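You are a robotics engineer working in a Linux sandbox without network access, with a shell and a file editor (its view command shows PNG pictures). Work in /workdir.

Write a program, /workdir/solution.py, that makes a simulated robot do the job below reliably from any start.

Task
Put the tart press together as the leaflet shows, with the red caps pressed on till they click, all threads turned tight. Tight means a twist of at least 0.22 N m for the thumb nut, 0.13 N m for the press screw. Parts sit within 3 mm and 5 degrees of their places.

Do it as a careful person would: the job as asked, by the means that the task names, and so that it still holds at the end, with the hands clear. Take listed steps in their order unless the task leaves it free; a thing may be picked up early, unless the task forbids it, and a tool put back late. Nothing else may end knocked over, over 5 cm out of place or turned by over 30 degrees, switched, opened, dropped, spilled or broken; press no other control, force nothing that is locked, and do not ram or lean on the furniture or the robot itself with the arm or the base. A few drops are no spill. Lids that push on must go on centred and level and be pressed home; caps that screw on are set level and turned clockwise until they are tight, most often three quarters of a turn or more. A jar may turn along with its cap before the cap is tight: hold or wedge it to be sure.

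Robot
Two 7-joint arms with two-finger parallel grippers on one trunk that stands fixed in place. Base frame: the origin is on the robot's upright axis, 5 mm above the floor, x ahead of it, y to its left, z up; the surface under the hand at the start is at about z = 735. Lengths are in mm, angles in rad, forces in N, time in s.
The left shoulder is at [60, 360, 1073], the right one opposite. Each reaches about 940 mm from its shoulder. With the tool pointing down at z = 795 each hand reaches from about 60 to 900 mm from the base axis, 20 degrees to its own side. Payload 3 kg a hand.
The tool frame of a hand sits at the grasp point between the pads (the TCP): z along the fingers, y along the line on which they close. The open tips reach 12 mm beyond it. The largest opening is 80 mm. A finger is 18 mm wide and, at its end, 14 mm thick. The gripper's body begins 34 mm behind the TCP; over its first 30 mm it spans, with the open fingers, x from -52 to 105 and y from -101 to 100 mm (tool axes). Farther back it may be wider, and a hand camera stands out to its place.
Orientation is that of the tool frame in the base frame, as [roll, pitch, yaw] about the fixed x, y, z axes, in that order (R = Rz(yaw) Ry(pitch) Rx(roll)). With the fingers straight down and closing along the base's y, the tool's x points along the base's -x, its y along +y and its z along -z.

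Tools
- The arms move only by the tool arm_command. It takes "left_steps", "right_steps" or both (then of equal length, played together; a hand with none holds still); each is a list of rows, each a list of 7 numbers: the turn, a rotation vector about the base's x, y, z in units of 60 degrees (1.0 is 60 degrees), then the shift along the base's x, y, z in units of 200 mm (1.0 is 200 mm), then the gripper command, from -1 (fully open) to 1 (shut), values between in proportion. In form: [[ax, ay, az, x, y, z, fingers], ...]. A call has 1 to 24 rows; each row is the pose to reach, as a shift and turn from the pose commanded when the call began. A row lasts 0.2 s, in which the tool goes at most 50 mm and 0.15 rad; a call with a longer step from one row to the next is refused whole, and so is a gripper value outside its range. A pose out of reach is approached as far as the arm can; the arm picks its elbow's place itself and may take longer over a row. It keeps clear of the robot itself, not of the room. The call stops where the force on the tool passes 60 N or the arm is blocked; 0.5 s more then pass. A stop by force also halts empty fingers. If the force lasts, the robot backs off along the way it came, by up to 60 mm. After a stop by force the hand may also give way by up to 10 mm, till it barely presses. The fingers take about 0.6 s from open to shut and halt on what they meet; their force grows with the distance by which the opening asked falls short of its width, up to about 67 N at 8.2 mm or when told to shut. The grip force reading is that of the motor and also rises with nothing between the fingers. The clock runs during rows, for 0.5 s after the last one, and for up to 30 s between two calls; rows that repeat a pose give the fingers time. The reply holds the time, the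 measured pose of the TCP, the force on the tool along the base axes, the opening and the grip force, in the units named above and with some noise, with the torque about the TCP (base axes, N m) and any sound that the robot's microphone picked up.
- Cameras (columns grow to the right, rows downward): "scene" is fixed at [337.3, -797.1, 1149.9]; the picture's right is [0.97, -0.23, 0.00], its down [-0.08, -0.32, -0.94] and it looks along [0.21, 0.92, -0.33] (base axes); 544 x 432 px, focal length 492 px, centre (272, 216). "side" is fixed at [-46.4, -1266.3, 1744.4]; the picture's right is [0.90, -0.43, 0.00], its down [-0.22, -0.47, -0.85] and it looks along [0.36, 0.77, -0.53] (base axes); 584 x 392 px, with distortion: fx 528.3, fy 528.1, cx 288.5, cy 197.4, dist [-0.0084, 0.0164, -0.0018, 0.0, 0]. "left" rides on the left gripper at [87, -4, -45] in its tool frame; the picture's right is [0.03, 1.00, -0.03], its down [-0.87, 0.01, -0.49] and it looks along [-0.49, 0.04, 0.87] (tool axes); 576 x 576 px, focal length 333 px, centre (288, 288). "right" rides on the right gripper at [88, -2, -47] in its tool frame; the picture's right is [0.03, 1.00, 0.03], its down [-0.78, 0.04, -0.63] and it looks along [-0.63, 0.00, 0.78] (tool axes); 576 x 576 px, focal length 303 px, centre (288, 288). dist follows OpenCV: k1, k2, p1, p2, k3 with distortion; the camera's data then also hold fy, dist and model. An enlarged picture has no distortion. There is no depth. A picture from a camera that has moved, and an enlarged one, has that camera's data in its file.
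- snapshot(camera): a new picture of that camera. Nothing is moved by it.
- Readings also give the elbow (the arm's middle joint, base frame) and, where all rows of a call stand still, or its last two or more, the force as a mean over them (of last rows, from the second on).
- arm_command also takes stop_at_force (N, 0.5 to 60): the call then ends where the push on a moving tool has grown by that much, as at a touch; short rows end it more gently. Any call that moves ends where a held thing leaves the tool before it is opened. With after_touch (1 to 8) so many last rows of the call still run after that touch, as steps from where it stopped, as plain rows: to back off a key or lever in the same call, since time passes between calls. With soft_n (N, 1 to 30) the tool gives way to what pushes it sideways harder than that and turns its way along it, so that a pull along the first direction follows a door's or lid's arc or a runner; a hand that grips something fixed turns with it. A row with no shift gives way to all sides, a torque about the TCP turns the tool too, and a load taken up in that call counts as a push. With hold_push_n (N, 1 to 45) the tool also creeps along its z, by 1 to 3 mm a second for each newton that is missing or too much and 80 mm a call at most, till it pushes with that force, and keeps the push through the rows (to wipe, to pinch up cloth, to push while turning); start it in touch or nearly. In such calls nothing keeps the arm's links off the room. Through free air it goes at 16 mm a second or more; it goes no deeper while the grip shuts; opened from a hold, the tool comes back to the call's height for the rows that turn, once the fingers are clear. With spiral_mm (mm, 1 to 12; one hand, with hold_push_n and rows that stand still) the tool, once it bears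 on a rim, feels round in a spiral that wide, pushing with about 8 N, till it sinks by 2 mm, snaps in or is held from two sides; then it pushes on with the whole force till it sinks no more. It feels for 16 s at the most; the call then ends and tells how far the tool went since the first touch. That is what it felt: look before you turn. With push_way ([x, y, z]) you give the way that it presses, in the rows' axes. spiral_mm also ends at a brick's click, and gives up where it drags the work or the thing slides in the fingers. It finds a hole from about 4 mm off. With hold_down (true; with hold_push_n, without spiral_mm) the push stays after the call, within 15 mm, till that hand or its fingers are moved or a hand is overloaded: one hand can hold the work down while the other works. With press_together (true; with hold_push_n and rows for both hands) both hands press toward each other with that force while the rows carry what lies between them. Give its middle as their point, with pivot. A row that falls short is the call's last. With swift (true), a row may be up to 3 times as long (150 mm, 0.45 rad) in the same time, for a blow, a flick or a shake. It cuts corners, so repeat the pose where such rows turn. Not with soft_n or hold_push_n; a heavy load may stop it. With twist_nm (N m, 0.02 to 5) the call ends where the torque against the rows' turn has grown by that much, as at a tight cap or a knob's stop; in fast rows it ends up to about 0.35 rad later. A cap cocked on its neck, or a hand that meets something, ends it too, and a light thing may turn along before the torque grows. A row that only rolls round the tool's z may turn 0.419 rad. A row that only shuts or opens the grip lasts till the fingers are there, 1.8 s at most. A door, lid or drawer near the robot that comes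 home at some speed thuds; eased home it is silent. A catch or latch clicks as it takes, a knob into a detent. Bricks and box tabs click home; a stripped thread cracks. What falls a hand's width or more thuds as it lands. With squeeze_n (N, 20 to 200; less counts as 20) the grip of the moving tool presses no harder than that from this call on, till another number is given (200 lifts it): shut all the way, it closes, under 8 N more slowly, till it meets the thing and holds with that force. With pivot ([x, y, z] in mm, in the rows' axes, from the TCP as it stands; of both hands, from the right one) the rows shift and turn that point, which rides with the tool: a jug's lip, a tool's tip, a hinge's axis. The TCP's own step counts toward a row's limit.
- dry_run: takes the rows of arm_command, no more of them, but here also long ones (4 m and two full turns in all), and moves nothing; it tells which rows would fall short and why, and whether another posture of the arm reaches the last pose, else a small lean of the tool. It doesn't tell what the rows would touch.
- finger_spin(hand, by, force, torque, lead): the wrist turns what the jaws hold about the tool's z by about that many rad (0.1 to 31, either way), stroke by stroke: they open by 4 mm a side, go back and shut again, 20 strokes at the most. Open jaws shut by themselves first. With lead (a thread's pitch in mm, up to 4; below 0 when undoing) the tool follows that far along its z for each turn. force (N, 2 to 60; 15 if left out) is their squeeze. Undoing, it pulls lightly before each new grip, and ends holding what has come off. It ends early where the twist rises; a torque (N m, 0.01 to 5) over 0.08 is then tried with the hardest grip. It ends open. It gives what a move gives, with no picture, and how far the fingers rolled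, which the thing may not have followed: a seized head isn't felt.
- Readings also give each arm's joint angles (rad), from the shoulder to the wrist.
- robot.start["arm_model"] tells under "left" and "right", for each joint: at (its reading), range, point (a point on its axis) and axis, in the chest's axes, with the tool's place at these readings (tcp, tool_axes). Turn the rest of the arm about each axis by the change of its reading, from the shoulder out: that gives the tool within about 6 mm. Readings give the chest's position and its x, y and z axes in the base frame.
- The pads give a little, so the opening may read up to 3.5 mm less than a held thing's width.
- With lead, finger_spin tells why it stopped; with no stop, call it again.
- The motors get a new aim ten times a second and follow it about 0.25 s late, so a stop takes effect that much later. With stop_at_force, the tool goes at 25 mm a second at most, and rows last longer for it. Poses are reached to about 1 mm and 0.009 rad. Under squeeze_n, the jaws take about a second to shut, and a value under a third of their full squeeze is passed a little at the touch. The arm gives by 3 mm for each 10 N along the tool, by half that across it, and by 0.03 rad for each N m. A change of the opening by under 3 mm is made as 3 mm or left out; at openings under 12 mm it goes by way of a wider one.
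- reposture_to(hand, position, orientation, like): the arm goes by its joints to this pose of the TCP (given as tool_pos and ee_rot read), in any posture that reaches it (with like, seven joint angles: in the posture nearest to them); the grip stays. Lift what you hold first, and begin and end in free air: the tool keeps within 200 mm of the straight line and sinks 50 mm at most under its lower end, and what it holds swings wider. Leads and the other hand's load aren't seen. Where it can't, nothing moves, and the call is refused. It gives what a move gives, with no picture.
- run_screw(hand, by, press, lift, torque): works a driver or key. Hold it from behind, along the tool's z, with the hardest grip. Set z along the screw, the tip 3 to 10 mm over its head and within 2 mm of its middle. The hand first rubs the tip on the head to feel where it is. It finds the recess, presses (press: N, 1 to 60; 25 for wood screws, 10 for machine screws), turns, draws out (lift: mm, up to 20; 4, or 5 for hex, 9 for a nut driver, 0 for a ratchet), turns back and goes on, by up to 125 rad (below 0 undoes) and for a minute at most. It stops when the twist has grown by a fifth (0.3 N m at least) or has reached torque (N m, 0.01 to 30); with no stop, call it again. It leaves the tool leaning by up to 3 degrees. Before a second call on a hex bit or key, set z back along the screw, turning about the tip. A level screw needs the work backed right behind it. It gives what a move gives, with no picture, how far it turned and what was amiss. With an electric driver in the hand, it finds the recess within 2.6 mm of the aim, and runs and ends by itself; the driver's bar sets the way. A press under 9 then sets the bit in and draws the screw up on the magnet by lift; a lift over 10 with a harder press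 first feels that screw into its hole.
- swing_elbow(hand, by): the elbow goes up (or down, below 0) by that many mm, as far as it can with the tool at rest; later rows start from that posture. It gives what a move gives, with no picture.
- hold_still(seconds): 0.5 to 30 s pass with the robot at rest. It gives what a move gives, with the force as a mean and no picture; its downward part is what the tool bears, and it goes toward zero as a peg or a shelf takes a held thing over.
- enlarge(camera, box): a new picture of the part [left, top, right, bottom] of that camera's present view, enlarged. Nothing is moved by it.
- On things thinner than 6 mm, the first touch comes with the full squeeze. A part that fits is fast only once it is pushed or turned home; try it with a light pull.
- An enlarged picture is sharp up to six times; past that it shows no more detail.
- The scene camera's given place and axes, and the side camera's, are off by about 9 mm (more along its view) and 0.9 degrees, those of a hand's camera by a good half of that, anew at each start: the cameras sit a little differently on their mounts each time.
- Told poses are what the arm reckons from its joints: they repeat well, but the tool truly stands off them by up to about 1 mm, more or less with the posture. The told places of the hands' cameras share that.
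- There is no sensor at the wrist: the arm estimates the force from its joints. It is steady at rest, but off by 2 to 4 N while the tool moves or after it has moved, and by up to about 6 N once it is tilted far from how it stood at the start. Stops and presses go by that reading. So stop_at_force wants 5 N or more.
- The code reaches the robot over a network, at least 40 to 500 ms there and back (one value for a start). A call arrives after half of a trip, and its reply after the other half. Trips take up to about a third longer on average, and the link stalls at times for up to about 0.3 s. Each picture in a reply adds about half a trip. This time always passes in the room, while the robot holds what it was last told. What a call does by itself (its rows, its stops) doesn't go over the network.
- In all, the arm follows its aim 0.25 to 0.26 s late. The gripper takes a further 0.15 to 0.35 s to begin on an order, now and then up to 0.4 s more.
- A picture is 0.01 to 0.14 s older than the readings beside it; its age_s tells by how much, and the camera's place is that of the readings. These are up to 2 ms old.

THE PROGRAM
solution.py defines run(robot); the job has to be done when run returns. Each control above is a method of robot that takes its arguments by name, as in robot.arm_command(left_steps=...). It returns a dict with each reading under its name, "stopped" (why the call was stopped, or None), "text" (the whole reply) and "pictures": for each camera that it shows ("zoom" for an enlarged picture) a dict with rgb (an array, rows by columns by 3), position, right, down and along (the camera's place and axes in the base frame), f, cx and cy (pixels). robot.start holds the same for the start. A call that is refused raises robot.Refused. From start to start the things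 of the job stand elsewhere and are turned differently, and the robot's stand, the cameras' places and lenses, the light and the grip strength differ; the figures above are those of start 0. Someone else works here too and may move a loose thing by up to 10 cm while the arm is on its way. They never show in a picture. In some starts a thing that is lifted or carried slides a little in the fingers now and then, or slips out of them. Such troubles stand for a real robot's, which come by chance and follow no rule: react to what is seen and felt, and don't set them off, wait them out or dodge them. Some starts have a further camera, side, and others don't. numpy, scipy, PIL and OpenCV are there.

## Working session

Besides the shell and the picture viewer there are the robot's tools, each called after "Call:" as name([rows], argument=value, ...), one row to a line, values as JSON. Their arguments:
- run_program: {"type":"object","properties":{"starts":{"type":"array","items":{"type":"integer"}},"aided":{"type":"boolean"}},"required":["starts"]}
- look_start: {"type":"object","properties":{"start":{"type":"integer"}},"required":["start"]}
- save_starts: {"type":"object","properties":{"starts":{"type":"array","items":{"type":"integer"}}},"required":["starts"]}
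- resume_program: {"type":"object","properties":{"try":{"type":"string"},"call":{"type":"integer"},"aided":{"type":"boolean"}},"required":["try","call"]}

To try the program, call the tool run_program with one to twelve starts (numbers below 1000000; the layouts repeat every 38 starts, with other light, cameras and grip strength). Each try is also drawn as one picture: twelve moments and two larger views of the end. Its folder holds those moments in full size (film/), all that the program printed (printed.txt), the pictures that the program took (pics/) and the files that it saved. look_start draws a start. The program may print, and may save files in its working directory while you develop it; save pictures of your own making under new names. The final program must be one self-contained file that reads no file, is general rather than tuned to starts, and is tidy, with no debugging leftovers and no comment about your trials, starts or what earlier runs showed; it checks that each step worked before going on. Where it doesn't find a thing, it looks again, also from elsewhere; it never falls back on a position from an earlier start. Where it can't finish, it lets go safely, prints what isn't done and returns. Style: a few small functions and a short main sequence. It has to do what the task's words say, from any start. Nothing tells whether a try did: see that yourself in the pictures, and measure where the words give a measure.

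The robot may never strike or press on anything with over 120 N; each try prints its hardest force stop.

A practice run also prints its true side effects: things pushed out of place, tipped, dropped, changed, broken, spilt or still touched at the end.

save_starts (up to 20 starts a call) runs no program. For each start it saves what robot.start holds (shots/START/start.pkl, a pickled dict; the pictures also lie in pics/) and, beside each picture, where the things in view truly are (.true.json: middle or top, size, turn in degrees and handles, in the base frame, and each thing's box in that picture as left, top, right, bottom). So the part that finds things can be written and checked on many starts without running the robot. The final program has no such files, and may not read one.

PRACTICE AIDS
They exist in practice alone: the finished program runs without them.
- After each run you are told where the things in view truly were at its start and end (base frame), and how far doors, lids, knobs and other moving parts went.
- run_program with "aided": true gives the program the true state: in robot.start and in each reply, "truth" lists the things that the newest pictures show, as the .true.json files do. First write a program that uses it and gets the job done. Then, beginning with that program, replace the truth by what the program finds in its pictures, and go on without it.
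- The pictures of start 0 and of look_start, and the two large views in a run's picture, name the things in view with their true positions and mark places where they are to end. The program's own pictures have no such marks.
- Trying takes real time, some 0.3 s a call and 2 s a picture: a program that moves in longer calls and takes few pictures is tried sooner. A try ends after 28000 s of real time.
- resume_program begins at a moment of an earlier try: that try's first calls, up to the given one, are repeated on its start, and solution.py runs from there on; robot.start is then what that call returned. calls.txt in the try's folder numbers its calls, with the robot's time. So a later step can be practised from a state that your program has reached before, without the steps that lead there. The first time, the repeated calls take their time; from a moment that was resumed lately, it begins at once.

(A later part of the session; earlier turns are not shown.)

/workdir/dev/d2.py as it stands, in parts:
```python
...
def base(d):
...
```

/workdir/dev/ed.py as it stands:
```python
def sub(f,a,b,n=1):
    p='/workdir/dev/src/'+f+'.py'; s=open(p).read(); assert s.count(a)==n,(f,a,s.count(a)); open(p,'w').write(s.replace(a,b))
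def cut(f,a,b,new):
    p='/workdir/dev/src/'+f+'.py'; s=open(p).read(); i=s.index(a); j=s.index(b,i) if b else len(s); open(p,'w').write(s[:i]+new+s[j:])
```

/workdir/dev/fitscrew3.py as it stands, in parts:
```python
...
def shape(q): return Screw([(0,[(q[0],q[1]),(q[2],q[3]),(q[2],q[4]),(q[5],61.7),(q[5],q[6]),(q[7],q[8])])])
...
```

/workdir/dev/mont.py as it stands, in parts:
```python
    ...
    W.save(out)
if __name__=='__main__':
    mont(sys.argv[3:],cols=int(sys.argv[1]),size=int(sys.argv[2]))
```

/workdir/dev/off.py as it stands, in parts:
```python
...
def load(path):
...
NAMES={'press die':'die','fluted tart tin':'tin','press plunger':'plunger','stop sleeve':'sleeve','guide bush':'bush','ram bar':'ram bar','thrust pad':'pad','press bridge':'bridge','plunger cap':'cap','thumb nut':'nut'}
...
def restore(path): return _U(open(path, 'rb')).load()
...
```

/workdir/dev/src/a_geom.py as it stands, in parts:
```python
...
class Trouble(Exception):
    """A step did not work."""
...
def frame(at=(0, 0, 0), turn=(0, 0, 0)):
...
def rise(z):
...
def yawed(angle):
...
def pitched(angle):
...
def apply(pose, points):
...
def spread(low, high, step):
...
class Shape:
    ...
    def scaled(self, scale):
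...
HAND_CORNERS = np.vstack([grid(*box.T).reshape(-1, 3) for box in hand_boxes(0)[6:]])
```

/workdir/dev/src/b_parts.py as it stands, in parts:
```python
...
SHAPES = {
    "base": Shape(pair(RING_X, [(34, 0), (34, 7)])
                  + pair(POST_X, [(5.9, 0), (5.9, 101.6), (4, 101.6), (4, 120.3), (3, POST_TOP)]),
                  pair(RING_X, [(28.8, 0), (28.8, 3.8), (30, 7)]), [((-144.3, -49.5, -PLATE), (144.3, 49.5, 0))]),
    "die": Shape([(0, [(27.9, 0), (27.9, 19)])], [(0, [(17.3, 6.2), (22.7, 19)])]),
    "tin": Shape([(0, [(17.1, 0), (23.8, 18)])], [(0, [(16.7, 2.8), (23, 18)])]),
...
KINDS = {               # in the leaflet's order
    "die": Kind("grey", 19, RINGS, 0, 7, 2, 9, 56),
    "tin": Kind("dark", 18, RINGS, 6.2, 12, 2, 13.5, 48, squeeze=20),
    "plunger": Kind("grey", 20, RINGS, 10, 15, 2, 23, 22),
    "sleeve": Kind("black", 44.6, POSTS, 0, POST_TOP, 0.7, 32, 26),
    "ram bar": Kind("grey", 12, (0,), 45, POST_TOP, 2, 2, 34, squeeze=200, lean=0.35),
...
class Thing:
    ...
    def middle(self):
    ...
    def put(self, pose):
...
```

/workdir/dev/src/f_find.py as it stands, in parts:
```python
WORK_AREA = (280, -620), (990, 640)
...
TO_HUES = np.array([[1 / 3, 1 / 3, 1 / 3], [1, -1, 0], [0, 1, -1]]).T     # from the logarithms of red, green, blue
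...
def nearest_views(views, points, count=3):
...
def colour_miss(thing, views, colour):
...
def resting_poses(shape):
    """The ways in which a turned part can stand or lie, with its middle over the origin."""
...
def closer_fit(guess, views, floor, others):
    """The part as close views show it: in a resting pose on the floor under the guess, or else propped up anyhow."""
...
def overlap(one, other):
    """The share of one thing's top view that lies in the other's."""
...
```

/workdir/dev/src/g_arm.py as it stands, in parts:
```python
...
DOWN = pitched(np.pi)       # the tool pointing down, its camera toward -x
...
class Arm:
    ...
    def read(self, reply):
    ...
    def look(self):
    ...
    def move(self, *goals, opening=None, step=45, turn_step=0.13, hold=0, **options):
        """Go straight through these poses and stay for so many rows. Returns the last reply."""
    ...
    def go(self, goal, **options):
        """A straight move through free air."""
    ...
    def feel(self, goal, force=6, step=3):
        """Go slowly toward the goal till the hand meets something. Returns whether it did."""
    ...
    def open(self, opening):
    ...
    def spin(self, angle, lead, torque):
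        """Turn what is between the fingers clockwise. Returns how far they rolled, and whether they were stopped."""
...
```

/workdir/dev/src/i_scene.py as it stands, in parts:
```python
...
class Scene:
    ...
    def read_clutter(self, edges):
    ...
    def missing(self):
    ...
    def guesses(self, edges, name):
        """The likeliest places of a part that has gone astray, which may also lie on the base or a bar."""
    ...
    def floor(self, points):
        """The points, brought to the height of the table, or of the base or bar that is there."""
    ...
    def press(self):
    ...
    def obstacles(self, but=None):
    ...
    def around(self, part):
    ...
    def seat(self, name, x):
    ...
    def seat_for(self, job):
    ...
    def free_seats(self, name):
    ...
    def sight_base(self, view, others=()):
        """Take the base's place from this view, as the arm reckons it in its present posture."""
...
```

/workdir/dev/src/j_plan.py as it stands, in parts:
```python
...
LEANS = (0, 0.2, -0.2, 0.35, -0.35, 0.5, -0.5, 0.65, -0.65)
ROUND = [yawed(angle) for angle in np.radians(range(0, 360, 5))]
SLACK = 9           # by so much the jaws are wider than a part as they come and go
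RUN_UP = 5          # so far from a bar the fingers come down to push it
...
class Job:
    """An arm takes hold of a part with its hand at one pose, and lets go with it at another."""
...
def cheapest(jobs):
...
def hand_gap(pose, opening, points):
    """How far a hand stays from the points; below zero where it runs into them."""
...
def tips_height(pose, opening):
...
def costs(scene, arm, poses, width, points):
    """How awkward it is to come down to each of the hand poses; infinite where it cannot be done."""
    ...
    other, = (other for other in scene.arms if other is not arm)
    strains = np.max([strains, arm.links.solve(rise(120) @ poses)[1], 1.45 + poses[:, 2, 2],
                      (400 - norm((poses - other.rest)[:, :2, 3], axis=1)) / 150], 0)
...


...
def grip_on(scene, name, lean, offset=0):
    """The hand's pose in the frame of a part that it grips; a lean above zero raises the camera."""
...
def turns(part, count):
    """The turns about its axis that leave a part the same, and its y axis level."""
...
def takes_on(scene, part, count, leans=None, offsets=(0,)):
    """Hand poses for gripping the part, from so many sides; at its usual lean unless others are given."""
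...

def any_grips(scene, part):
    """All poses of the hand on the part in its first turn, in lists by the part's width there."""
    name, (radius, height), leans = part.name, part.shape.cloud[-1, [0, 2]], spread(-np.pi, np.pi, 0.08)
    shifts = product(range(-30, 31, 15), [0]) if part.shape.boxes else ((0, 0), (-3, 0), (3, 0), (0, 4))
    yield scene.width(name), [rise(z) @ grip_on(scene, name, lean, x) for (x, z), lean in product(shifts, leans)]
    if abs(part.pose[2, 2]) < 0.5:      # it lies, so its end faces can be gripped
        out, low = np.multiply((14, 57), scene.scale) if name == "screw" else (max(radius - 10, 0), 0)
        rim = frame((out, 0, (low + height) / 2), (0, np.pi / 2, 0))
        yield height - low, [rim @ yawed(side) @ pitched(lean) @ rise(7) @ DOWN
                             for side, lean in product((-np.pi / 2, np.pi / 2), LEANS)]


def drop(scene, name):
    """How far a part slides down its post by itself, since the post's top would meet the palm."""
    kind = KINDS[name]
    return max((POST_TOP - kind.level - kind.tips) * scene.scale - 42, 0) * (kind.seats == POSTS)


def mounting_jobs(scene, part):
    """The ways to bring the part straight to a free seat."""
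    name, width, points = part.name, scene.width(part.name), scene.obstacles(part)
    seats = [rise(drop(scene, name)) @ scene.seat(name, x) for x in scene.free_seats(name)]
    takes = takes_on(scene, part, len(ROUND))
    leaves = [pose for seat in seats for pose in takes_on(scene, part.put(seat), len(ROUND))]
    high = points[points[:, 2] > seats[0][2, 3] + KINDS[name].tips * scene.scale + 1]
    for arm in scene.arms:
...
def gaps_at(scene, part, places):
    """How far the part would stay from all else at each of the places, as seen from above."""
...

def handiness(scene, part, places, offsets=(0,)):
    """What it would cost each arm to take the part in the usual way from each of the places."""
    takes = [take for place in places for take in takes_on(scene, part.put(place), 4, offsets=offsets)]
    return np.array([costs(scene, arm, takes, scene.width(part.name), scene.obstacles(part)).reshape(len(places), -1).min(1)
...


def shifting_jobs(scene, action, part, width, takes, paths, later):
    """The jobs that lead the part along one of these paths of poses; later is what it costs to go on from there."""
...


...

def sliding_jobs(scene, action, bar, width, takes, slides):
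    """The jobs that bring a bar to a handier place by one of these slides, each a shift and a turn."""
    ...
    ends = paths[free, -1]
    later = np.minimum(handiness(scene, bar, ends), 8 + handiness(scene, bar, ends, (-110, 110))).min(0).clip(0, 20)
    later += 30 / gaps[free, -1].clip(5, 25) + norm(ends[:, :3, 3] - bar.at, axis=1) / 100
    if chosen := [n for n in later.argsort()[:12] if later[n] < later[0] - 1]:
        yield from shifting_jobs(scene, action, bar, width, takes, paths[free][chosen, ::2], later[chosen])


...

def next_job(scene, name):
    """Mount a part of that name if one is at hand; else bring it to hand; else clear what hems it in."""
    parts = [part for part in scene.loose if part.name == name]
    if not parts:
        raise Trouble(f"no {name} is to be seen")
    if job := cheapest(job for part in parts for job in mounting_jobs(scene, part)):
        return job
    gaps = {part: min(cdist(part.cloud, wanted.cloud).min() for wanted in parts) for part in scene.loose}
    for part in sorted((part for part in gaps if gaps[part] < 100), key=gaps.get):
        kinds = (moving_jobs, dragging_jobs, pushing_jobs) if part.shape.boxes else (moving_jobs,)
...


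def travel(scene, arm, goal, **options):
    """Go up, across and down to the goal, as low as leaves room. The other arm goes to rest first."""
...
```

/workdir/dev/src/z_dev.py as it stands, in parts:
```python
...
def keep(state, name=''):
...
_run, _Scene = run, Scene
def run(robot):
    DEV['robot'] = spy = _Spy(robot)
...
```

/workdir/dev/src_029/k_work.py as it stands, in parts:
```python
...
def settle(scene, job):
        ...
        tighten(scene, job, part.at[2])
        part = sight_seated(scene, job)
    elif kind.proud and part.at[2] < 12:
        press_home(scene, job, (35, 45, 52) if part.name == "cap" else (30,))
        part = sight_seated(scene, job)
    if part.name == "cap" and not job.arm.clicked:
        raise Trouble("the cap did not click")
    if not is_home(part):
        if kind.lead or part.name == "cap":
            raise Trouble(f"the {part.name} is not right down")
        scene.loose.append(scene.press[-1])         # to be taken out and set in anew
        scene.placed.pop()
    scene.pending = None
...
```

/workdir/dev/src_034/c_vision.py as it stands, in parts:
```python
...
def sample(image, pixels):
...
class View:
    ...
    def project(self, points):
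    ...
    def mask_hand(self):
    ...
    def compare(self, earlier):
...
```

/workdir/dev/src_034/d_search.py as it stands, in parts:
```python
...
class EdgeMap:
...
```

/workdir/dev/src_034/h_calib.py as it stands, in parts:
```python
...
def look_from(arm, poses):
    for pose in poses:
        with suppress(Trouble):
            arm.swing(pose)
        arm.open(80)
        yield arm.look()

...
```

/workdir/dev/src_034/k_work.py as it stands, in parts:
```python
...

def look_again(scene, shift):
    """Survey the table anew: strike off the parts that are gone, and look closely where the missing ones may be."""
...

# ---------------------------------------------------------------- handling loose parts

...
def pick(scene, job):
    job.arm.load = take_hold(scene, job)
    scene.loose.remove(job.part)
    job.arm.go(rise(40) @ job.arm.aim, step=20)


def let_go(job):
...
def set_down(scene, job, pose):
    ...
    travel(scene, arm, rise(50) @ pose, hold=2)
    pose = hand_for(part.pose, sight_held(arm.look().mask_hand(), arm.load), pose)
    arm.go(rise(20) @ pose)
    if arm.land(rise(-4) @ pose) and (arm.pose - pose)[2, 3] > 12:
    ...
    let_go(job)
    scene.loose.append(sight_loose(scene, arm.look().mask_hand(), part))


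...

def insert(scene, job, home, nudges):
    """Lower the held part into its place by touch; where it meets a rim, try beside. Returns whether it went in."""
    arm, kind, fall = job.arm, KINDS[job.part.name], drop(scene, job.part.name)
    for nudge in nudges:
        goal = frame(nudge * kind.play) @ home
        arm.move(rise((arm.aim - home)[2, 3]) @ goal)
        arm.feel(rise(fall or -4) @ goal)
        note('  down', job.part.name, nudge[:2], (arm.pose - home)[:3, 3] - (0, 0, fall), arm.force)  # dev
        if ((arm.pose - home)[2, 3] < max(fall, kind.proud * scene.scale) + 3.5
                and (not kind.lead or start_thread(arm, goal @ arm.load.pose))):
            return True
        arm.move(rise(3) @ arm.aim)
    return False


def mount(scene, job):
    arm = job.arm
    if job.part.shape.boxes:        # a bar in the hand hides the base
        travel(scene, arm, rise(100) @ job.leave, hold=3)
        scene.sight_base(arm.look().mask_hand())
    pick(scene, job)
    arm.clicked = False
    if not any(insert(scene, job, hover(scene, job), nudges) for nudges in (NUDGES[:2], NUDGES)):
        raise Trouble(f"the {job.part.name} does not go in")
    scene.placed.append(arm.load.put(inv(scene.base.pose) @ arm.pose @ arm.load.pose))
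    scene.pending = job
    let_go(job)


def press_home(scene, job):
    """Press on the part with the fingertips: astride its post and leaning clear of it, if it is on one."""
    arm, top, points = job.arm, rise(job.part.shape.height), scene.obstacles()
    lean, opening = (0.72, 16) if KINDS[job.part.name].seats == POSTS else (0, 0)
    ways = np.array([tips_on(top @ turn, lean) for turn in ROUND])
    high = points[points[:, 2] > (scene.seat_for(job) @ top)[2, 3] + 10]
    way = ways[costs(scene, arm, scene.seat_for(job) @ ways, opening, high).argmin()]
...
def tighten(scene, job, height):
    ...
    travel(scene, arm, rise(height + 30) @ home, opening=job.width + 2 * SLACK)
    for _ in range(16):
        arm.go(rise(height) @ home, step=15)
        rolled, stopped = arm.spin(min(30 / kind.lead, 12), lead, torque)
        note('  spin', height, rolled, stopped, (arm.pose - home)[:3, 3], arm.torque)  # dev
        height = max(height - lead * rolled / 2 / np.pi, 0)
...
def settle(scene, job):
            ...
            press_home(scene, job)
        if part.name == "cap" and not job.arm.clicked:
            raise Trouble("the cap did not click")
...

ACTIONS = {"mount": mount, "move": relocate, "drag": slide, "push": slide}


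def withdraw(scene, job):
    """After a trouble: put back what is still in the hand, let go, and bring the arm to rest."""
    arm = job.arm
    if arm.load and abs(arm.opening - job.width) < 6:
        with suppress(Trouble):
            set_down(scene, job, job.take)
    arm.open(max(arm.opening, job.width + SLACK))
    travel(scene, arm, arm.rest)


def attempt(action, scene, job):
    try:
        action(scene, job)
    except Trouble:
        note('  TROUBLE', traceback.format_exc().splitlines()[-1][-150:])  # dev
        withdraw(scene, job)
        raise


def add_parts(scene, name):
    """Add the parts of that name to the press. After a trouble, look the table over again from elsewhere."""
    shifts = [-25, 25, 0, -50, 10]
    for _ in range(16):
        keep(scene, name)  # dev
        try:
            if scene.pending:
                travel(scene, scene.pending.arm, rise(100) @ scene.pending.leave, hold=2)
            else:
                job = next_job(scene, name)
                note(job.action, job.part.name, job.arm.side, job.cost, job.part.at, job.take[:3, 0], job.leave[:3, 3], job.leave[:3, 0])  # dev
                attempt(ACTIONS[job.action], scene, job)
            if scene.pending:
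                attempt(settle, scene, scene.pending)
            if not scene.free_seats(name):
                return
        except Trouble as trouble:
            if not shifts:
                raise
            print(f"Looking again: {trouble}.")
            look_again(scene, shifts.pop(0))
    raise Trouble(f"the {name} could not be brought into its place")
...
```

```bash
cd /workdir && python3 - <<'E'
exec(open('dev/ed.py').read())
cut('j_plan','def any_grips(','def drop(','''def any_grips(scene, part):
    """All poses of the hand on the part in the first of its turns, in lists by the part's width there."""
    shifts = product(range(-30, 31, 15), [0]) if part.shape.boxes else ((0, 0), (-3, 0), (3, 0), (0, 4))
    yield scene.width(part.name), [yawed(half) @ rise(z) @ grip_on(scene, part.name, lean, x) for half, (x, z), lean in
                                   product((0, np.pi), shifts, spread(-np.pi, np.pi, 0.079))]
    if abs(part.pose[2, 2]) < 0.5:      # it lies, so its end faces can be gripped
        radius, top = part.shape.turned[0][1][-1]
        out, bottom = np.multiply((14, 57), scene.scale) if part.name == "screw" else (max(radius - 10, 0), 0)
        rim = frame((out, 0, (bottom + top) / 2), (0, np.pi / 2, 0))
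        yield top - bottom, [rim @ yawed(side) @ pitched(lean) @ rise(7) @ DOWN
                             for side, lean in product((-np.pi / 2, np.pi / 2), LEANS)]


def usable_grips(part, width, grips, poses):
    """Those grips, raised as needed, that keep the hand off the part and off the floor in each of the part's poses."""
    poses = [rise(-part.put(pose).cloud[:, 2].min()) @ pose for pose in poses]
    for grip in grips:
        for pose in poses:
            grip = inv(pose) @ rise(max(1.7 - tips_height(pose @ grip, width + SLACK), 0)) @ pose @ grip
        if (all(hand[2, 2] < -STEEP and apply(hand, HAND_CORNERS)[:, 2].min() > 2 for hand in poses @ grip)
                and hand_gap(grip, width + 3, part.shape.cloud) > 0):
            yield grip


''')
sub('j_plan','1.45 + poses[:, 2, 2]','1 + STEEP + poses[:, 2, 2]')
sub('j_plan','SLACK = 9 ','STEEP = 0.45        # cosine of the hand\'s greatest tilt\nSLACK = 9 ')
cut('j_plan','def shifting_jobs(','def sliding_jobs(','''def shifting_jobs(scene, action, part, width, grips, paths, later):
    """The jobs that lead the part along one of these paths of poses; later is what it costs to go on from there."""
    points, sides = scene.obstacles(part), turns(part, 36)
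    takes = np.array([[part.pose @ side @ grip for side in sides[:len(sides) // 2]] for grip in grips])
    levers = norm((takes @ rise(7))[..., :2, 3] - part.middle[:2], axis=2)
    for arm in scene.arms:
        first = costs(scene, arm, takes.reshape(-1, 4, 4), width, points).reshape(levers.shape) + np.sqrt(levers) / 4
        merit = first.min(1) + 5 * (paths[0, -1] @ grips)[:, 2, 2]
        for n in merit.argsort()[:min(5, np.isfinite(merit).sum())]:
            hands = paths @ grips[n]
            second = costs(scene, arm, hands.reshape(-1, 4, 4), width, points).reshape(len(paths), -1).max(1) + later
            yield Job(action, first[n].min() + second.min(), arm, part, width,
                      takes[n, first[n].argmin()], hands[second.argmin(), -1])


def roomy_places(scene, part, tilt):
    """Poses on the table for the part at that tilt, and what it costs to go on from each."""
    cloud = apply(pitched(-tilt), part.shape.cloud)
    rest = frame((-cloud[:, 0].mean(), 0, scene.table - cloud[:, 2].min()), (0, -tilt, 0))
    places = np.array([frame((x, y, 0), (0, 0, turn)) @ rest for x, y, turn in
                       product(range(380, 741, 40), range(-400, 401, 40), np.arange(8) * np.pi / 4)])
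    gaps = gaps_at(scene, part, places)
    remote = norm(places[:, :2, 3] - (480, 0), axis=1) / 200 + 100 / gaps.clip(1, 80)
    chosen = [n for n in remote.argsort() if gaps[n] > 20 and norm(places[n, :3, 3] - part.at) > 60][:200]
    return places[chosen], remote[chosen] + handiness(scene, part, places[chosen]).clip(0, 8).sum(0)


def moving_jobs(scene, part):
    """The ways to carry the part to a roomy place, and turn it toward its usual pose as far as the hand can go."""
    now, usual = np.arccos(part.pose[2, 2].clip(-1, 1)), 1.27 * (part.name == "screw")
    tipping = [tilt for tilt in (0.15, 0.3, 0.42, 1.57, 1.7, 1.8, 1.9) if usual < tilt < now - 0.35]
    for tilt in [usual, *tipping, *[now] * bool(tipping)]:
        jobs = []
        for width, grips in any_grips(scene, part):
            if grips := list(usable_grips(part, width, grips, [part.pose @ turns(part, 1)[0], pitched(-tilt)])):
                places, later = roomy_places(scene, part, tilt)
                jobs += shifting_jobs(scene, "move", part, width, grips, places[:, None], later)
        if cheapest(jobs):
            break
    return jobs


''')
sub('j_plan','bar, width, takes, paths[free][chosen, ::2], later[chosen])','bar, width, inv(bar.pose) @ takes, paths[free][chosen, ::2], later[chosen])')
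cut('j_plan','def next_job(','    gaps = {part','''def next_job(scene, name):
    """Mount a part of that name if one is at hand; else bring it to hand; else clear what hems it in."""
    fallen = [part for part in scene.loose if overlap(part, scene.base) > 0.5]
    parts = fallen or [part for part in scene.loose if part.name == name]
    if not parts:
        raise Trouble(f"no {name} is to be seen")
    if job := cheapest(job for part in parts if part.name == name for job in mounting_jobs(scene, part)):
        return job
''')
E
cat > dev/t10.py <<'E'
# re-orientation plans for every resting pose, on a roomy spot
exec(open('/workdir/dev/off.py').read())
def note(*a): pass
deg=lambda p: int(round(np.degrees(np.arccos(p[2,2].clip(-1,1)))))
sc=restore(glob.glob('runs/034_start8/s06*.pkl')[0]); sc.snags=[]; sc.shapes={n:s.scaled(sc.scale) for n,s in SHAPES.items()}
all_loose=list(sc.loose)
for name in sys.argv[1:]:
    for rest in resting_poses(sc.shapes[name]):
        if rest[2,2]>.99: continue
        part=Thing(name,sc.shapes[name],frame((600,380,sc.table),(0,0,1.0))@rest); out=[]; t0=time.time()
        sc.loose=[p for p in all_loose if p.name!=name]+[part]
        try:
            j=next_job(sc,name); p=j.leave@inv(j.take)@j.part.pose
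            print(name,deg(rest),j.action,j.part.name,f'{j.cost:.1f} w{j.width:.0f} ->',deg(p),'hand',[int(np.degrees(np.arcsin(h[2,0]))) for h in (j.take,j.leave)],'pinch',apply(inv(part.pose)@j.take,np.array([0,0,7.])).round(1),f'{time.time()-t0:.0f}s',flush=True)
        except Trouble as t: print(name,deg(rest),t)
E
export OMP_NUM_THREADS=1; (python3 dev/t10.py die tin plunger sleeve screw > /tmp/o1 2>&1 & python3 dev/t10.py bush cap pad nut > /tmp/o2 2>&1; wait); cat /tmp/o1 /tmp/o2
```

```text
die 90 move die 20.7 w53 -> 90 hand [0, 0] pinch [-3.  -0.  13.6] 8s
die 180 move die 25.2 w53 -> 97 hand [49, -33] pinch [ 3.  -0.   6.3] 2s
tin 180 move tin 26.5 w46 -> 97 hand [49, -33] pinch [ 3.  -0.   5.4] 1s
tin 70 move tin 11.9 w46 -> 17 hand [2, 54] pinch [-3.   0.  17.9] 5s
plunger 70 move plunger 11.8 w21 -> 17 hand [6, 59] pinch [-0.  -0.  30.9] 5s
plunger 116 move plunger 26.4 w56 -> 90 hand [33, 37] pinch [-13.9  -0.   21.6] 2s
sleeve 90 move sleeve 20.4 w43 -> 90 hand [11, 11] pinch [-2.4 -0.  21.3] 9s
sleeve 180 move sleeve 24.5 w25 -> 103 hand [49, -27] pinch [ 3.  -0.  30.8] 2s
screw 73 move screw 10.1 w46 -> 73 hand [-3, -3] pinch [-3.  -0.  61.3] 4s
screw 180 move screw 26.3 w46 -> 97 hand [49, -33] pinch [ 3.  -0.  60.7] 1s
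bush 68 move bush 10.7 w26 -> 17 hand [0, 50] pinch [-3.  -0.  15.5] 7s
bush 90 move bush 20.4 w26 -> 90 hand [0, 0] pinch [-3.  -0.  15.5] 8s
bush 180 move bush 24.5 w26 -> 103 hand [49, -27] pinch [ 3.  -0.   8.1] 2s
cap 180 move cap 25.7 w21 -> 103 hand [49, -27] pinch [ 3.  -0.   5.4] 2s
cap 90 move cap 20.6 w21 -> 90 hand [0, 0] pinch [-3. -0. 10.] 6s
pad 180 move pad 25.2 w23 -> 103 hand [49, -27] pinch [ 3.  -0.   5.4] 2s
pad 58 move pad 10.3 w23 -> 9 hand [0, 49] pinch [-3.  -0.  14.1] 6s
pad 90 move pad 20.7 w23 -> 90 hand [0, 0] pinch [-3.  -0.  14.1] 8s
nut 90 move nut 20.1 w15 -> 90 hand [0, 0] pinch [-4.6 -0.   7.6] 9s
nut 180 move nut 24.4 w30 -> 103 hand [49, -27] pinch [ 3.  -0.   3.5] 2s
```

```bash
cd /workdir && python3 - <<'E'
exec(open('dev/ed.py').read())
cut('j_plan','def usable_grips(','def drop(','''def usable_grips(part, width, grips, poses):
    """Those grips, raised as needed, at which only the pads touch the part, and nothing the floor in any of its poses."""
    poses = [rise(-part.put(pose).cloud[:, 2].min()) @ pose for pose in poses]
    for grip in grips:
        for pose in poses:
            grip = inv(pose) @ rise(max(1.7 - tips_height(pose @ grip, width + SLACK), 0)) @ pose @ grip
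        if all(hand[2, 2] < -STEEP and apply(hand, HAND_CORNERS)[:, 2].min() > 2 for hand in poses @ grip):
            x, y, z = apply(inv(grip), part.shape.cloud).T
            pinched = y * (abs(x) < 8) * (abs(z - 3) < 8.5)
            if np.ptp(pinched) > width - 4 and hand_gap(grip, width + 3, part.shape.cloud) > 0:
                yield grip


''')
E
cat > /tmp/x.py <<'E'
exec(open('/workdir/dev/t10.py').read())
name='cap'; rest=list(resting_poses(sc.shapes[name]))[-1]
rest=[r for r in resting_poses(sc.shapes[name]) if abs(r[2,2])<.1][0]
for at in ((600,380),(480,0),(520,200)):
  for yaw in range(0,360,45):
    part=Thing(name,sc.shapes[name],frame((*at,sc.table),(0,0,np.radians(yaw)))@rest); sc.loose=[part]; o=[]
    for tilt in (.3,.42):
        w,g=next(any_grips(sc,part)); Q=part.pose@turns(part,1)[0]; g=list(usable_grips(part,w,g,[Q,pitched(-tilt)]))
        for arm in sc.arms:
            c=costs(sc,arm,Q@g,w,sc.obstacles(part)); o.append(sorted({int(np.degrees(np.arcsin(h[2,0]))) for h in (Q@g)[c<99]}))
    print(at,yaw,len(g),o)
places,later=roomy_places(sc,part,.3)
for gg in g[::3]:
    print(int(np.degrees(np.arcsin((places[0]@gg)[2,0]))),[np.isfinite(costs(sc,arm,places@gg,w,sc.obstacles(part))).sum() for arm in sc.arms])
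E
python3 /tmp/x.py
```

```text
(600, 380) 0 26 [[-27, -22, -18, 45, 49], [], [-27, -22, -18, -13, 36, 40, 45, 49], []]
(600, 380) 45 26 [[], [], [], []]
(600, 380) 90 26 [[], [], [], []]
(600, 380) 135 26 [[], [], [], []]
(600, 380) 180 26 [[], [], [], []]
(600, 380) 225 26 [[-22, 45, 49], [], [-22, 36, 40, 45, 49], []]
(600, 380) 270 26 [[45, 49], [], [-13, 36, 40, 45, 49], []]
(600, 380) 315 26 [[45, 49], [], [36, 40, 45, 49], []]
(480, 0) 0 26 [[], [], [], []]
(480, 0) 45 26 [[], [], [-13], [-13]]
(480, 0) 90 26 [[], [], [], []]
(480, 0) 135 26 [[], [45, 49], [], [-13, 36, 40, 45, 49]]
(480, 0) 180 26 [[-22, 45, 49], [-22, 45, 49], [-22, 36, 40, 45, 49], [-22, 36, 40, 45, 49]]
(480, 0) 225 26 [[45, 49], [], [-13, 36, 40, 45, 49], []]
(480, 0) 270 26 [[45], [-27, -22, -18, 45], [36, 40, 45], [-27, -22, -18, -13, 36, 40, 45]]
(480, 0) 315 26 [[], [], [], []]
(520, 200) 0 26 [[-27, -22, -18, 45, 49], [], [-27, -22, -18, -13, 36, 40, 45, 49], []]
(520, 200) 45 26 [[-27, -22, -18, 45, 49], [], [-27, -22, -18, -13, 36, 40, 45, 49], []]
(520, 200) 90 26 [[-27, -22, -18, 45, 49], [], [-27, -22, -18, -13, 36, 40, 45, 49], []]
(520, 200) 135 26 [[-27, -22, -18, 45, 49], [], [-27, -22, -18, 40, 45, 49], []]
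(520, 200) 180 26 [[45], [], [40, 45], []]
(520, 200) 225 26 [[45, 49], [], [-13, 36, 40, 45, 49], []]
(520, 200) 270 26 [[], [], [], []]
(520, 200) 315 26 [[-22, -18], [], [-22, -18, -13], []]
50 [np.int64(96), np.int64(84)]
50 [np.int64(96), np.int64(84)]
45 [np.int64(105), np.int64(92)]
59 [np.int64(0), np.int64(0)]
59 [np.int64(0), np.int64(0)]
-23 [np.int64(59), np.int64(48)]
-23 [np.int64(58), np.int64(47)]
-23 [np.int64(59), np.int64(48)]
-27 [np.int64(56), np.int64(42)]
```

```bash
cd /workdir && python3 - <<'E'
exec(open('dev/ed.py').read())
sub('j_plan','''def handiness(scene, part, places, offsets=(0,)):
    """What it would cost each arm to take the part in the usual way from each of the places."""
    takes = [take for place in places for take in takes_on(scene, part.put(place), 4, offsets=offsets)]''','''def handiness(scene, part, places, **how):
    """What it would cost each arm to take the part from each of the places."""
    takes = [take for place in places for take in takes_on(scene, part.put(place), 4, **how)]''')
sub('j_plan','handiness(scene, bar, ends, (-110, 110))','handiness(scene, bar, ends, offsets=(-110, 110))')
sub('j_plan','''    return places[chosen], remote[chosen] + handiness(scene, part, places[chosen]).clip(0, 8).sum(0)''','''    leans = [tilt - 0.42] if tilt > 0.5 and part.name != "screw" else None      # as needed to stand it up
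    return places[chosen], remote[chosen] + handiness(scene, part, places[chosen], leans=leans).clip(0, 8).sum(0)''')
sub('j_plan','(0.15, 0.3, 0.42, 1.57, 1.7, 1.8, 1.9) if usual < tilt < now - 0.35]','(0.15, 0.3, 0.42, 1.2, 1.57, 1.7, 1.8, 1.9) if usual < tilt < now - 0.5]')
sub('j_plan','[:min(5, np.isfinite(merit).sum())]','[:min(8, np.isfinite(merit).sum())]')
E
cat > dev/t10.py <<'E'
# re-orientation chains for every resting pose
exec(open('/workdir/dev/off.py').read())
def note(*a): pass
deg=lambda p: int(round(np.degrees(np.arccos(p[2,2].clip(-1,1)))))
def fall(part,pose,table):
    R=list(resting_poses(part.shape)); r=min(R,key=lambda r:abs(deg(r)-deg(pose))); m=part.put(pose).middle
    return frame((*m[:2],table),(0,0,np.arctan2(pose[1,2],pose[0,2])))@r
def chain(sc,part):
    out=f'{part.name} {deg(part.pose)} at {part.middle[:2].round()}'; t0=time.time()
    try:
        for _ in range(6):
            j=next_job(sc,part.name); p=j.leave@inv(j.take)@j.part.pose
            if j.action=='mount': out+=' MOUNT'; break
            out+=f" | {j.action if j.part is not part else ''}{j.part.name if j.part is not part else ''} c{j.cost:.0f} w{j.width:.0f} {[int(np.degrees(np.arcsin(h[2,0]))) for h in (j.take,j.leave)]}>{deg(p)}"
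            j.part.pose=p if j.part.shape.boxes else fall(j.part,p,sc.table)
    except Trouble as t: out+=' FAIL '+str(t)
    print(out,f'{time.time()-t0:.0f}s',flush=True)
if __name__=='__main__' and 't10' in sys.argv[0]:
  sc=restore(glob.glob('runs/034_start8/s06*.pkl')[0]); sc.snags=[]; sc.shapes={n:s.scaled(sc.scale) for n,s in SHAPES.items()}
  all_loose=list(sc.loose)
  for name in sys.argv[1:]:
    for rest in resting_poses(sc.shapes[name]):
        if rest[2,2]>.99: continue
        part=Thing(name,sc.shapes[name],frame((600,380,sc.table),(0,0,1.0))@rest)
        sc.loose=[p for p in all_loose if p.name!=name]+[part]; chain(sc,part)
E
export OMP_NUM_THREADS=1; (python3 dev/t10.py die tin plunger sleeve screw > /tmp/o1 2>&1 & python3 dev/t10.py bush cap pad nut > /tmp/o2 2>&1; wait); cat /tmp/o1 /tmp/o2 | sed 's/at \[.*\.\] //'
```

```text
die 90 |  c8 w53 [0, 0]>90 |  c11 w53 [-31, 49]>9 MOUNT 17s
die 180 |  c19 w53 [49, -33]>97 |  c11 w53 [-31, 49]>9 MOUNT 8s
tin 180 |  c12 w46 [49, -27]>103 |  c10 w46 [-24, 44]>0 MOUNT 9s
tin 70 |  c12 w46 [2, 54]>17 MOUNT 6s
plunger 70 |  c12 w21 [6, 59]>17 MOUNT 6s
plunger 116 | movetin c7 w46 [4, 4]>0 FAIL the plunger is out of the hands' reach 10s
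sleeve 90 |  c9 w43 [0, 0]>90 |  c13 w25 [-27, 62]>0 MOUNT 12s
sleeve 180 |  c14 w25 [49, -27]>103 |  c13 w25 [-27, 62]>0 MOUNT 5s
screw 73 |  c10 w18 [10, 10]>73 MOUNT 5s
screw 180 |  c26 w46 [49, -33]>97 |  c10 w46 [3, 3]>73 MOUNT 6s
bush 68 |  c11 w26 [0, 50]>17 MOUNT 8s
bush 90 |  c8 w20 [0, 0]>90 |  c13 w26 [-27, 54]>9 MOUNT 13s
bush 180 |  c17 w26 [49, -27]>103 |  c15 w26 [-27, 54]>9 MOUNT 6s
cap 180 |  c14 w21 [49, -27]>103 |  c10 w21 [-22, 50]>17 MOUNT 8s
cap 90 |  c9 w21 [0, 0]>90 |  c11 w21 [-22, 50]>17 MOUNT 13s
pad 180 |  c15 w23 [49, -27]>103 |  c15 w23 [-27, 54]>9 MOUNT 5s
pad 58 |  c10 w23 [0, 49]>9 MOUNT 7s
pad 90 |  c9 w23 [0, 0]>90 |  c16 w23 [-27, 54]>9 MOUNT 13s
nut 90 |  c9 w30 [0, 0]>90 |  c15 w30 [-27, 54]>9 MOUNT 13s
nut 180 |  c14 w30 [49, -27]>103 |  c14 w30 [-27, 54]>9 MOUNT 6s
```

```bash
cd /workdir && python3 - <<'E'
exec(open('dev/ed.py').read())
sub('j_plan','''    shifts = product(range(-30, 31, 15), [0]) if part.shape.boxes else ((0, 0), (-3, 0), (3, 0), (0, 4))
''','''    shifts = product(range(-30, 31, 15) if part.shape.boxes else (0, -3, 3), (0, 3.5, 7) if part.name == "plunger" else (0,))
''')
cut('k_work','def look_again(','# ---------------------------------------------------------------- handling','''def inspect(scene, guess):
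    """Look closely for a loose part where it is thought to be, and list it if it is there."""
    seen = closer_fit(guess, list(views_round(scene, guess.middle)), scene.floor(guess.middle), scene.around(guess))
    note('inspected', guess.name, guess.score, seen.middle - (0, 0, scene.table), np.degrees(np.arccos(seen.pose[2, 2].clip(-1, 1))), seen.score)  # dev
    if seen.score > 0.38:
        scene.loose.append(seen)
    return seen in scene.loose


def look_again(scene, shift):
    """Survey the table anew: strike off the parts that are gone, and seek those that are missing."""
    for arm in scene.arms:
        travel(scene, arm, arm.rest)
    views = [view.mask_hand() for arm in scene.arms for view in survey(arm, shift)]
    for view, image in zip(views, [] if shift else scene.first_images):
        view.compare(image)
    edges = EdgeMap(views, scene.table, *WORK_AREA)
    scene.loose = [part for part in scene.loose
                   if refine(part, nearest_views(views, part.cloud), (2, 2, 0, 0, 0, 0), (3, 1.5, 1)).score > 0.3]
    for name in scene.missing():
        any(inspect(scene, guess) for guess in scene.guesses(edges, name))
    scene.read_clutter(edges)


''')
E
sed -n '/^def sight_seated/,/^def views_round/p' dev/src/k_work.py | head -3; OMP_NUM_THREADS=1 python3 dev/t10.py plunger
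```

```text
def sight_seated(scene, job):
    """The part that was set in last, as it is now, in the frame of its seat."""
    view, (*others, part) = job.arm.look().mask_hand(), scene.press
plunger 70 at [600. 380.] |  c11 w21 [6, 59]>17 MOUNT 9s
plunger 116 at [600. 380.] |  c15 w21 [3, 3]>116 |  c23 w21 [52, -38]>24 |  c7 w21 [8, 8]>0 MOUNT 17s
```

```bash
cd /workdir && python3 - <<'E'
exec(open('dev/ed.py').read())
sub('k_work','''    scene.read_clutter(edges)


''','''    scene.read_clutter(edges)


def seek(scene, name):
    """Look the table over again; also from elsewhere, till all parts of that name are found."""
    for shift in (0, 25, -25):
        look_again(scene, shift)
        if name not in scene.missing():
            return
    raise Trouble(f"a {name} is nowhere to be seen")


''')
sub('k_work','''    scene.loose.remove(job.part)
    job.arm.go(rise(40) @ job.arm.aim, step=20)
''','''    job.arm.go(rise(40) @ job.arm.aim, step=20)
    scene.loose.remove(job.part)
''')
sub('k_work','''    pose = hand_for(part.pose, sight_held(arm.look().mask_hand(), arm.load), pose)
''','''    with suppress(Trouble):
        arm.load = sight_held(arm.look().mask_hand(), arm.load)
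    pose = hand_for(part.pose, arm.load, pose)
''')
sub('k_work','''    scene.loose.append(sight_loose(scene, arm.look().mask_hand(), part))
''','''    if not inspect(scene, part):
        raise Trouble(f"the {part.name} did not stay where it was put")
''')
cut('k_work','def insert(','def press_home(','''def insert(scene, job, home, nudges):
    """Lower the held part into its place by touch; where it meets a rim, try beside. Returns whether it went in."""
    arm, kind, fall = job.arm, KINDS[job.part.name], drop(scene, job.part.name)
    inside = max(fall, kind.proud * scene.scale) + 3.5
    for nudge in nudges:
        goal, height = frame(nudge * kind.play) @ home, (arm.aim - home)[2, 3]
        arm.move(rise(height) @ goal)
        while arm.feel(rise(fall or -4) @ goal) and inside < (arm.pose - home)[2, 3] < height - 6:
            height = (arm.pose - home)[2, 3]
        note('  down', job.part.name, nudge[:2], (arm.pose - home)[:3, 3] - (0, 0, fall), arm.force)  # dev
        if (arm.pose - home)[2, 3] < inside and (not kind.lead or start_thread(arm, goal @ arm.load.pose)):
            return True
        arm.move(rise(3) @ arm.aim)
    return False


def mount(scene, job):
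    arm = job.arm
    if job.part.shape.boxes:        # a bar in the hand hides the base
        travel(scene, arm, rise(100) @ job.leave, hold=3)
        scene.sight_base(arm.look().mask_hand())
    pick(scene, job)
    arm.clicked, held = False, arm.load
    try:
        if not any(insert(scene, job, hover(scene, job), nudges) for nudges in (NUDGES[:2], NUDGES)):
            raise Trouble(f"the {held.name} does not go in")
    except Slip:                    # over its seat, it may have slid in all the same
        if norm((arm.pose - job.leave)[:2, 3]) > 30:
            raise
    scene.placed.append(held.put(inv(scene.base.pose) @ hand_for(scene.seat_for(job), held, arm.pose) @ held.pose))
    scene.pending = job
    let_go(job)


''')
sub('k_work','''    for _ in range(16):
        arm.go(rise(height) @ home, step=15)
        rolled, stopped = arm.spin(min(30 / kind.lead, 12), lead, torque)
''','''    stopped = False
    for _ in range(24):
        arm.go(rise(height) @ home, step=15)
        rolled, stopped = arm.spin(3 if stopped or lead > 4 else 12, lead, torque)
''')
cut('k_work','''        if part.name == "cap" and not job.arm.clicked:''','ACTIONS =','''        part = sight_seated(scene, job)
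        if not (job.arm.clicked if part.name == "cap" else is_home(part)):
            raise Trouble(f"the {part.name} is not home")
    elif not is_home(part):         # to be taken out and set in anew
        scene.pending, part = None, scene.press[-1]
        scene.placed.pop()
        inspect(scene, part)
    scene.pending = None


''')
cut('k_work','def withdraw(','def run(','''def withdraw(scene, job):
    """After a trouble: put back what is still in the hand; or else let go, and see where the part is."""
    arm, listed = job.arm, job.part in scene.loose
    scene.loose = [part for part in scene.loose if part is not job.part]
    if arm.load:
        with suppress(Trouble):
            return set_down(scene, job, job.take)
    arm.open(max(arm.opening, job.width + SLACK))
    if listed:
        inspect(scene, job.part)


def attempt(action, scene, job):
    try:
        action(scene, job)
    except Trouble as trouble:
        note('  TROUBLE', trouble)  # dev
        if not isinstance(trouble, Slip):
            scene.snags += [job.take, job.leave]
        withdraw(scene, job)
        raise


def add_parts(scene, name):
    """Add the parts of that name to the press, one job at a time."""
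    troubles = 0
    for _ in range(24):
        keep(scene, name)  # dev
        try:
            if scene.pending:
                travel(scene, scene.pending.arm, rise(100) @ scene.pending.leave, hold=2)
            else:
                job = next_job(scene, name)
                note(job.action, job.part.name, job.arm.side, job.cost, job.part.at, job.take[:3, 0], job.leave[:3, 3], job.leave[:3, 0])  # dev
                attempt(ACTIONS[job.action], scene, job)
            if scene.pending:
                attempt(settle, scene, scene.pending)
            if not scene.free_seats(name):
                return
        except Trouble as trouble:
            troubles += 1
            if troubles > 7:
                raise
            print(f"Looking again: {trouble}.")
            seek(scene, name)
    raise Trouble(f"the {name} could not be brought into its place")


''')
E
cat > dev/t11.py <<'E'
# scores of wrong names and of empty places in close views
exec(open('/workdir/dev/off.py').read())
import re
def note(*a): pass
rng=np.random.default_rng(0)
for st in map(int,sys.argv[1:]):
    sc=restore(f'dev/drop{st}.pkl'); C=second(st)[2]; sc.shapes={n:s.scaled(sc.scale) for n,s in SHAPES.items()}
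    I=[(int(l.split()[0]),np.array([float(x) for x in re.findall(r'-?\d+\.\d+',l)]),NAMES[l.split('inspect ')[1].split(' [')[0]]) for l in open(f'runs/034_start{st}/notes.txt') if 'inspect' in l]+[(9999,0,0)]
    for (a,at,true),(b,_,_) in zip(I,I[1:]):
        V=[v for v in C if a<v.tag<=b]; o=[]
        for n in rng.choice([n for n in 'die tin sleeve bush cap pad nut'.split() if n!=true],3,False):
            g=Thing(n,sc.shapes[n],frame((*at[:2],sc.table))); s=closer_fit(g,V,sc.floor(g.middle),[sc.base]); o.append(f'{n} {s.score:.2f} c{colour_miss(s,V,KINDS[n].colour):.2f}')
        n=true; g=Thing(n,sc.shapes[n],frame((*at[:2],sc.table))); s=closer_fit(g,V,sc.floor(g.middle),[sc.base])
        print(st,f'{n} {s.score:.2f} c{colour_miss(s,V,KINDS[n].colour):.2f} |',*o,flush=True)
E
export OMP_NUM_THREADS=1; (timeout 560 python3 dev/t11.py 9 > /tmp/o1 2>&1 & timeout 560 python3 dev/t11.py 8 > /tmp/o2 2>&1; wait); cat /tmp/o1 /tmp/o2
```

```text
9 tin 0.71 c0.27 | pad 0.24 c1.03 nut 0.33 c0.00 cap 0.22 c1.10
9 plunger 0.58 c0.13 | nut 0.23 c0.40 pad 0.21 c0.52 die 0.22 c0.15
9 sleeve 0.93 c0.00 | bush 0.40 c1.05 cap 0.33 c1.08 pad 0.44 c1.28
9 bush 0.81 c0.00 | sleeve 0.31 c0.91 nut 0.41 c0.32 cap 0.40 c0.82
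9 die 0.63 c0.13 | pad 0.18 c0.80 nut 0.17 c0.00 sleeve 0.10 c0.36
9 plunger 0.71 c0.00 | cap 0.21 c1.19 bush 0.30 c0.74 die 0.30 c0.08
9 sleeve 0.93 c0.00 | die 0.21 c0.50 cap 0.31 c1.11 nut 0.27 c0.26
9 bush 0.62 c0.29 | tin 0.27 c0.33 sleeve 0.34 c0.71 die 0.26 c0.96
9 pad 0.64 c0.07 | die 0.19 c0.11 nut 0.35 c0.58 tin 0.21 c0.26
9 nut 0.63 c0.24 | bush 0.30 c1.24 cap 0.35 c1.30 sleeve 0.22 c0.00
8 die 0.53 c0.05 | pad 0.18 c0.79 nut 0.22 c0.27 cap 0.22 c0.65
8 tin 0.71 c0.00 | nut 0.21 c0.58 pad 0.22 c1.35 die 0.33 c0.56
8 plunger 0.74 c0.00 | bush 0.27 c0.65 nut 0.28 c0.48 pad 0.28 c0.56
8 bush 0.73 c0.36 | sleeve 0.31 c0.83 nut 0.45 c0.72 cap 0.57 c0.99
8 tin 0.66 c0.33 | pad 0.25 c1.09 nut 0.31 c0.04 sleeve 0.18 c0.01
8 plunger 0.73 c0.00 | cap 0.26 c0.94 bush 0.27 c0.63 die 0.31 c0.00
8 sleeve 0.92 c0.04 | die 0.14 c0.43 cap 0.30 c1.28 nut 0.26 c0.20
8 pad 0.80 c0.15 | tin 0.25 c0.00 sleeve 0.28 c0.52 die 0.18 c0.25
8 cap 0.17 c0.96 | die 0.15 c0.98 nut 0.17 c0.64 tin 0.30 c0.00
8 nut 0.80 c0.04 | bush 0.41 c1.06 cap 0.31 c1.29 sleeve 0.30 c0.07
```

```bash
cd /workdir && python3 - <<'E'
exec(open('dev/ed.py').read())
sub('k_work','''    seen = closer_fit(guess, list(views_round(scene, guess.middle)), scene.floor(guess.middle), scene.around(guess))
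''','''    views = list(views_round(scene, guess.middle))
    seen = closer_fit(guess, views, scene.floor(guess.middle), scene.around(guess))
''')
sub('k_work','    if seen.score > 0.38:','    if views and seen.score - 0.3 * colour_miss(seen, views, KINDS[seen.name].colour) > 0.35:')
E
cat > /tmp/x.py <<'E'
exec(open('/workdir/dev/off.py').read())
L=[]
def note(*a):
    if 'seated' in a[0]: L.append(f'{a[1]} z{a[2][2]:.0f} {a[4]:.2f}')
names=list(KINDS)
for st in (1,5,6):
    V=load(f'runs/032_start{st}/log.pkl')[0]; L.clear()
    for f in sorted(glob.glob(f'runs/032_start{st}/s*.pkl'))[1:]:
        sc=restore(f); k=int(f[-7:-4]); v=[v for v in V if v.tag<=k][-1]
        if not sc.placed or k-v.tag>1: continue
        last=sc.placed[-1]; n=names[names.index(last.name)+1]
        if n=='sleeve': n='sleeve'
        x=min(KINDS[n].seats,key=lambda x:abs(x-last.at[0])); seat=sc.seat(n,x); p=Thing(n,SHAPES[n].scaled(sc.scale),inv(sc.base.pose)@seat); sc.placed.append(p)
        try: sight_seated(sc,Job('mount',0,SimpleNamespace(look=lambda:v),p,0,None,seat))
        except Trouble: pass
    print(st,' | '.join(L))
E
python3 /tmp/x.py
```

```text
1 tin z-0 0.55 | tin z-5 0.72 | plunger z-4 0.14 | plunger z-3 0.15 | sleeve z19 0.12 | sleeve z19 0.14 | ram bar z46 0.21 | ram bar z45 0.15 | bush z14 0.11 | cap z-3 0.11 | cap z-3 0.15 | pad z3 0.20 | pad z-3 0.00 | pad z-2 0.02 | bridge z13 0.22 | nut z8 0.36 | screw z43 0.13 | screw z-3 0.00 | screw z44 0.28 | screw z-3 0.00
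5 tin z-3 0.42 | tin z-1 0.68 | tin z-3 0.00 | tin z-4 0.78 | plunger z-4 0.18 | plunger z-4 0.20 | sleeve z13 0.14 | sleeve z30 0.18 | sleeve z-2 0.12 | ram bar z31 0.19 | ram bar z-3 0.00 | ram bar z46 0.24 | bush z-3 0.13 | cap z-3 0.16 | cap z-3 0.07 | pad z3 0.19 | pad z-3 0.00 | pad z-3 0.08 | pad z-3 0.00 | bridge z14 0.25 | bridge z-3 0.00 | nut z1 0.59 | screw z41 0.12 | screw z41 0.15
6 tin z-4 0.71 | tin z-4 0.54 | tin z-5 0.55 | plunger z-2 0.17 | plunger z-2 0.17 | sleeve z20 0.15 | sleeve z21 0.14 | ram bar z53 0.23 | ram bar z36 0.16 | ram bar z-3 0.00 | bush z-3 0.10 | cap z7 0.10 | cap z-3 0.06 | pad z-3 0.13 | pad z1 0.21 | pad z2 0.20 | pad z5 0.10 | pad z0 0.20 | pad z3 0.19
```

```bash
cd /workdir && cat > /tmp/x.py <<'E'
exec(open('/workdir/dev/off.py').read())
L=[]
def note(*a): pass
def show(v,t):
    pts=(t.cloud*.85+t.middle*.15)[None]; c=np.median(sample(v.image,v.project(pts))[0],0)@TO_HUES
    L.append(f'{t.name} {t.score:.2f} c{colour_miss(t,[v],KINDS[t.name].colour):.2f} L{c[0]:.1f}')
names=list(KINDS)
for st in (1,3,5,6):
  V=load(f'runs/032_start{st}/log.pkl')[0]
  for absent in (0,1):
    L.clear()
    for f in sorted(glob.glob(f'runs/032_start{st}/s*.pkl'))[1:]:
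        sc=restore(f); k=int(f[-7:-4]); v=[v for v in V if v.tag<=k][-1]
        if not sc.placed or k-v.tag>1 or v.hand[2,3]>1050: continue
        last=sc.placed[-1]; n=names[names.index(last.name)+absent]
        if n not in ('die','tin','nut') : continue
        x=min(KINDS[n].seats,key=lambda x:abs(x-last.at[0])); seat=sc.seat(n,x); p=Thing(n,SHAPES[n].scaled(sc.scale),inv(sc.base.pose)@seat)
        if norm((v.hand-seat)[:2,3])>50: continue
        if absent: sc.placed.append(p)
        try: sight_seated(sc,Job('mount',0,SimpleNamespace(look=lambda:v),p,0,None,seat))
        except Trouble: pass
    print(st,absent,' | '.join(L))
E
python3 /tmp/x.py; ls runs/032_start5/o*.jpg | sed -n 9,20p | tr '\n' ' '; grep "seated" runs/032_start5/notes.txt | cut -c1-60 | grep -E "tin|bridge|nut"
```

```text
1 0 die 0.82 c0.00 L4.9 | die 0.84 c0.00 L4.9 | tin 0.76 c0.18 L3.7 | tin 0.73 c0.18 L3.7 | nut 0.78 c0.03 L4.1 | nut 0.80 c0.03 L3.8
1 1 tin 0.55 c0.36 L4.8 | tin 0.73 c0.39 L4.8
3 0 die 0.86 c0.04 L4.7 | die 0.82 c0.00 L4.9 | tin 0.66 c0.23 L3.6 | tin 0.75 c0.26 L3.6 | nut 0.80 c0.12 L4.0 | nut 0.76 c0.19 L4.1
3 1 tin 0.66 c0.19 L4.6 | tin 0.63 c0.40 L4.8
5 0 die 0.82 c0.17 L4.5 | die 0.87 c0.38 L4.3 | tin 0.76 c0.43 L3.3 | tin 0.70 c0.41 L3.3 | nut 0.78 c0.01 L3.9 | nut 0.79 c0.09 L3.6
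5 1 tin 0.40 c0.00 L4.3 | tin 0.78 c0.00 L4.3
6 0 die 0.86 c0.03 L4.7 | die 0.84 c0.00 L5.0 | tin 0.67 c0.21 L3.6 | tin 0.74 c0.26 L3.6
6 1 tin 0.70 c0.12 L4.5 | tin 0.54 c0.38 L4.8
runs/032_start5/o151_009.jpg runs/032_start5/o157_010.jpg runs/032_start5/o161_011.jpg runs/032_start5/o164_012.jpg runs/032_start5/o170_013.jpg runs/032_start5/o176_014.jpg runs/032_start5/o180_015.jpg runs/032_start5/o183_016.jpg runs/032_start5/o189_017.jpg runs/032_start5/o195_018.jpg runs/032_start5/o199_019.jpg runs/032_start5/o202_020.jpg 195   seated tin [-0.20 0.07 0.14] [-3.72 9.53] 0.76
214   seated tin [0.03 0.01 -0.28] [-2.68 -3.80] 0.69
666   seated bridge [0.21 -0.45 0.39] [9.32 -2.73] 0.76
690   seated nut [-0.01 0.07 6.72] [-4.08 -0.77] 0.88
731   seated nut [-0.12 0.09 -0.59] [-8.91 -1.61] 0.78
755   seated nut [0.08 0.05 7.57] [-5.89 7.03] 0.81
782   seated nut [0.10 -0.24 0.08] [-4.34 11.34] 0.79
```

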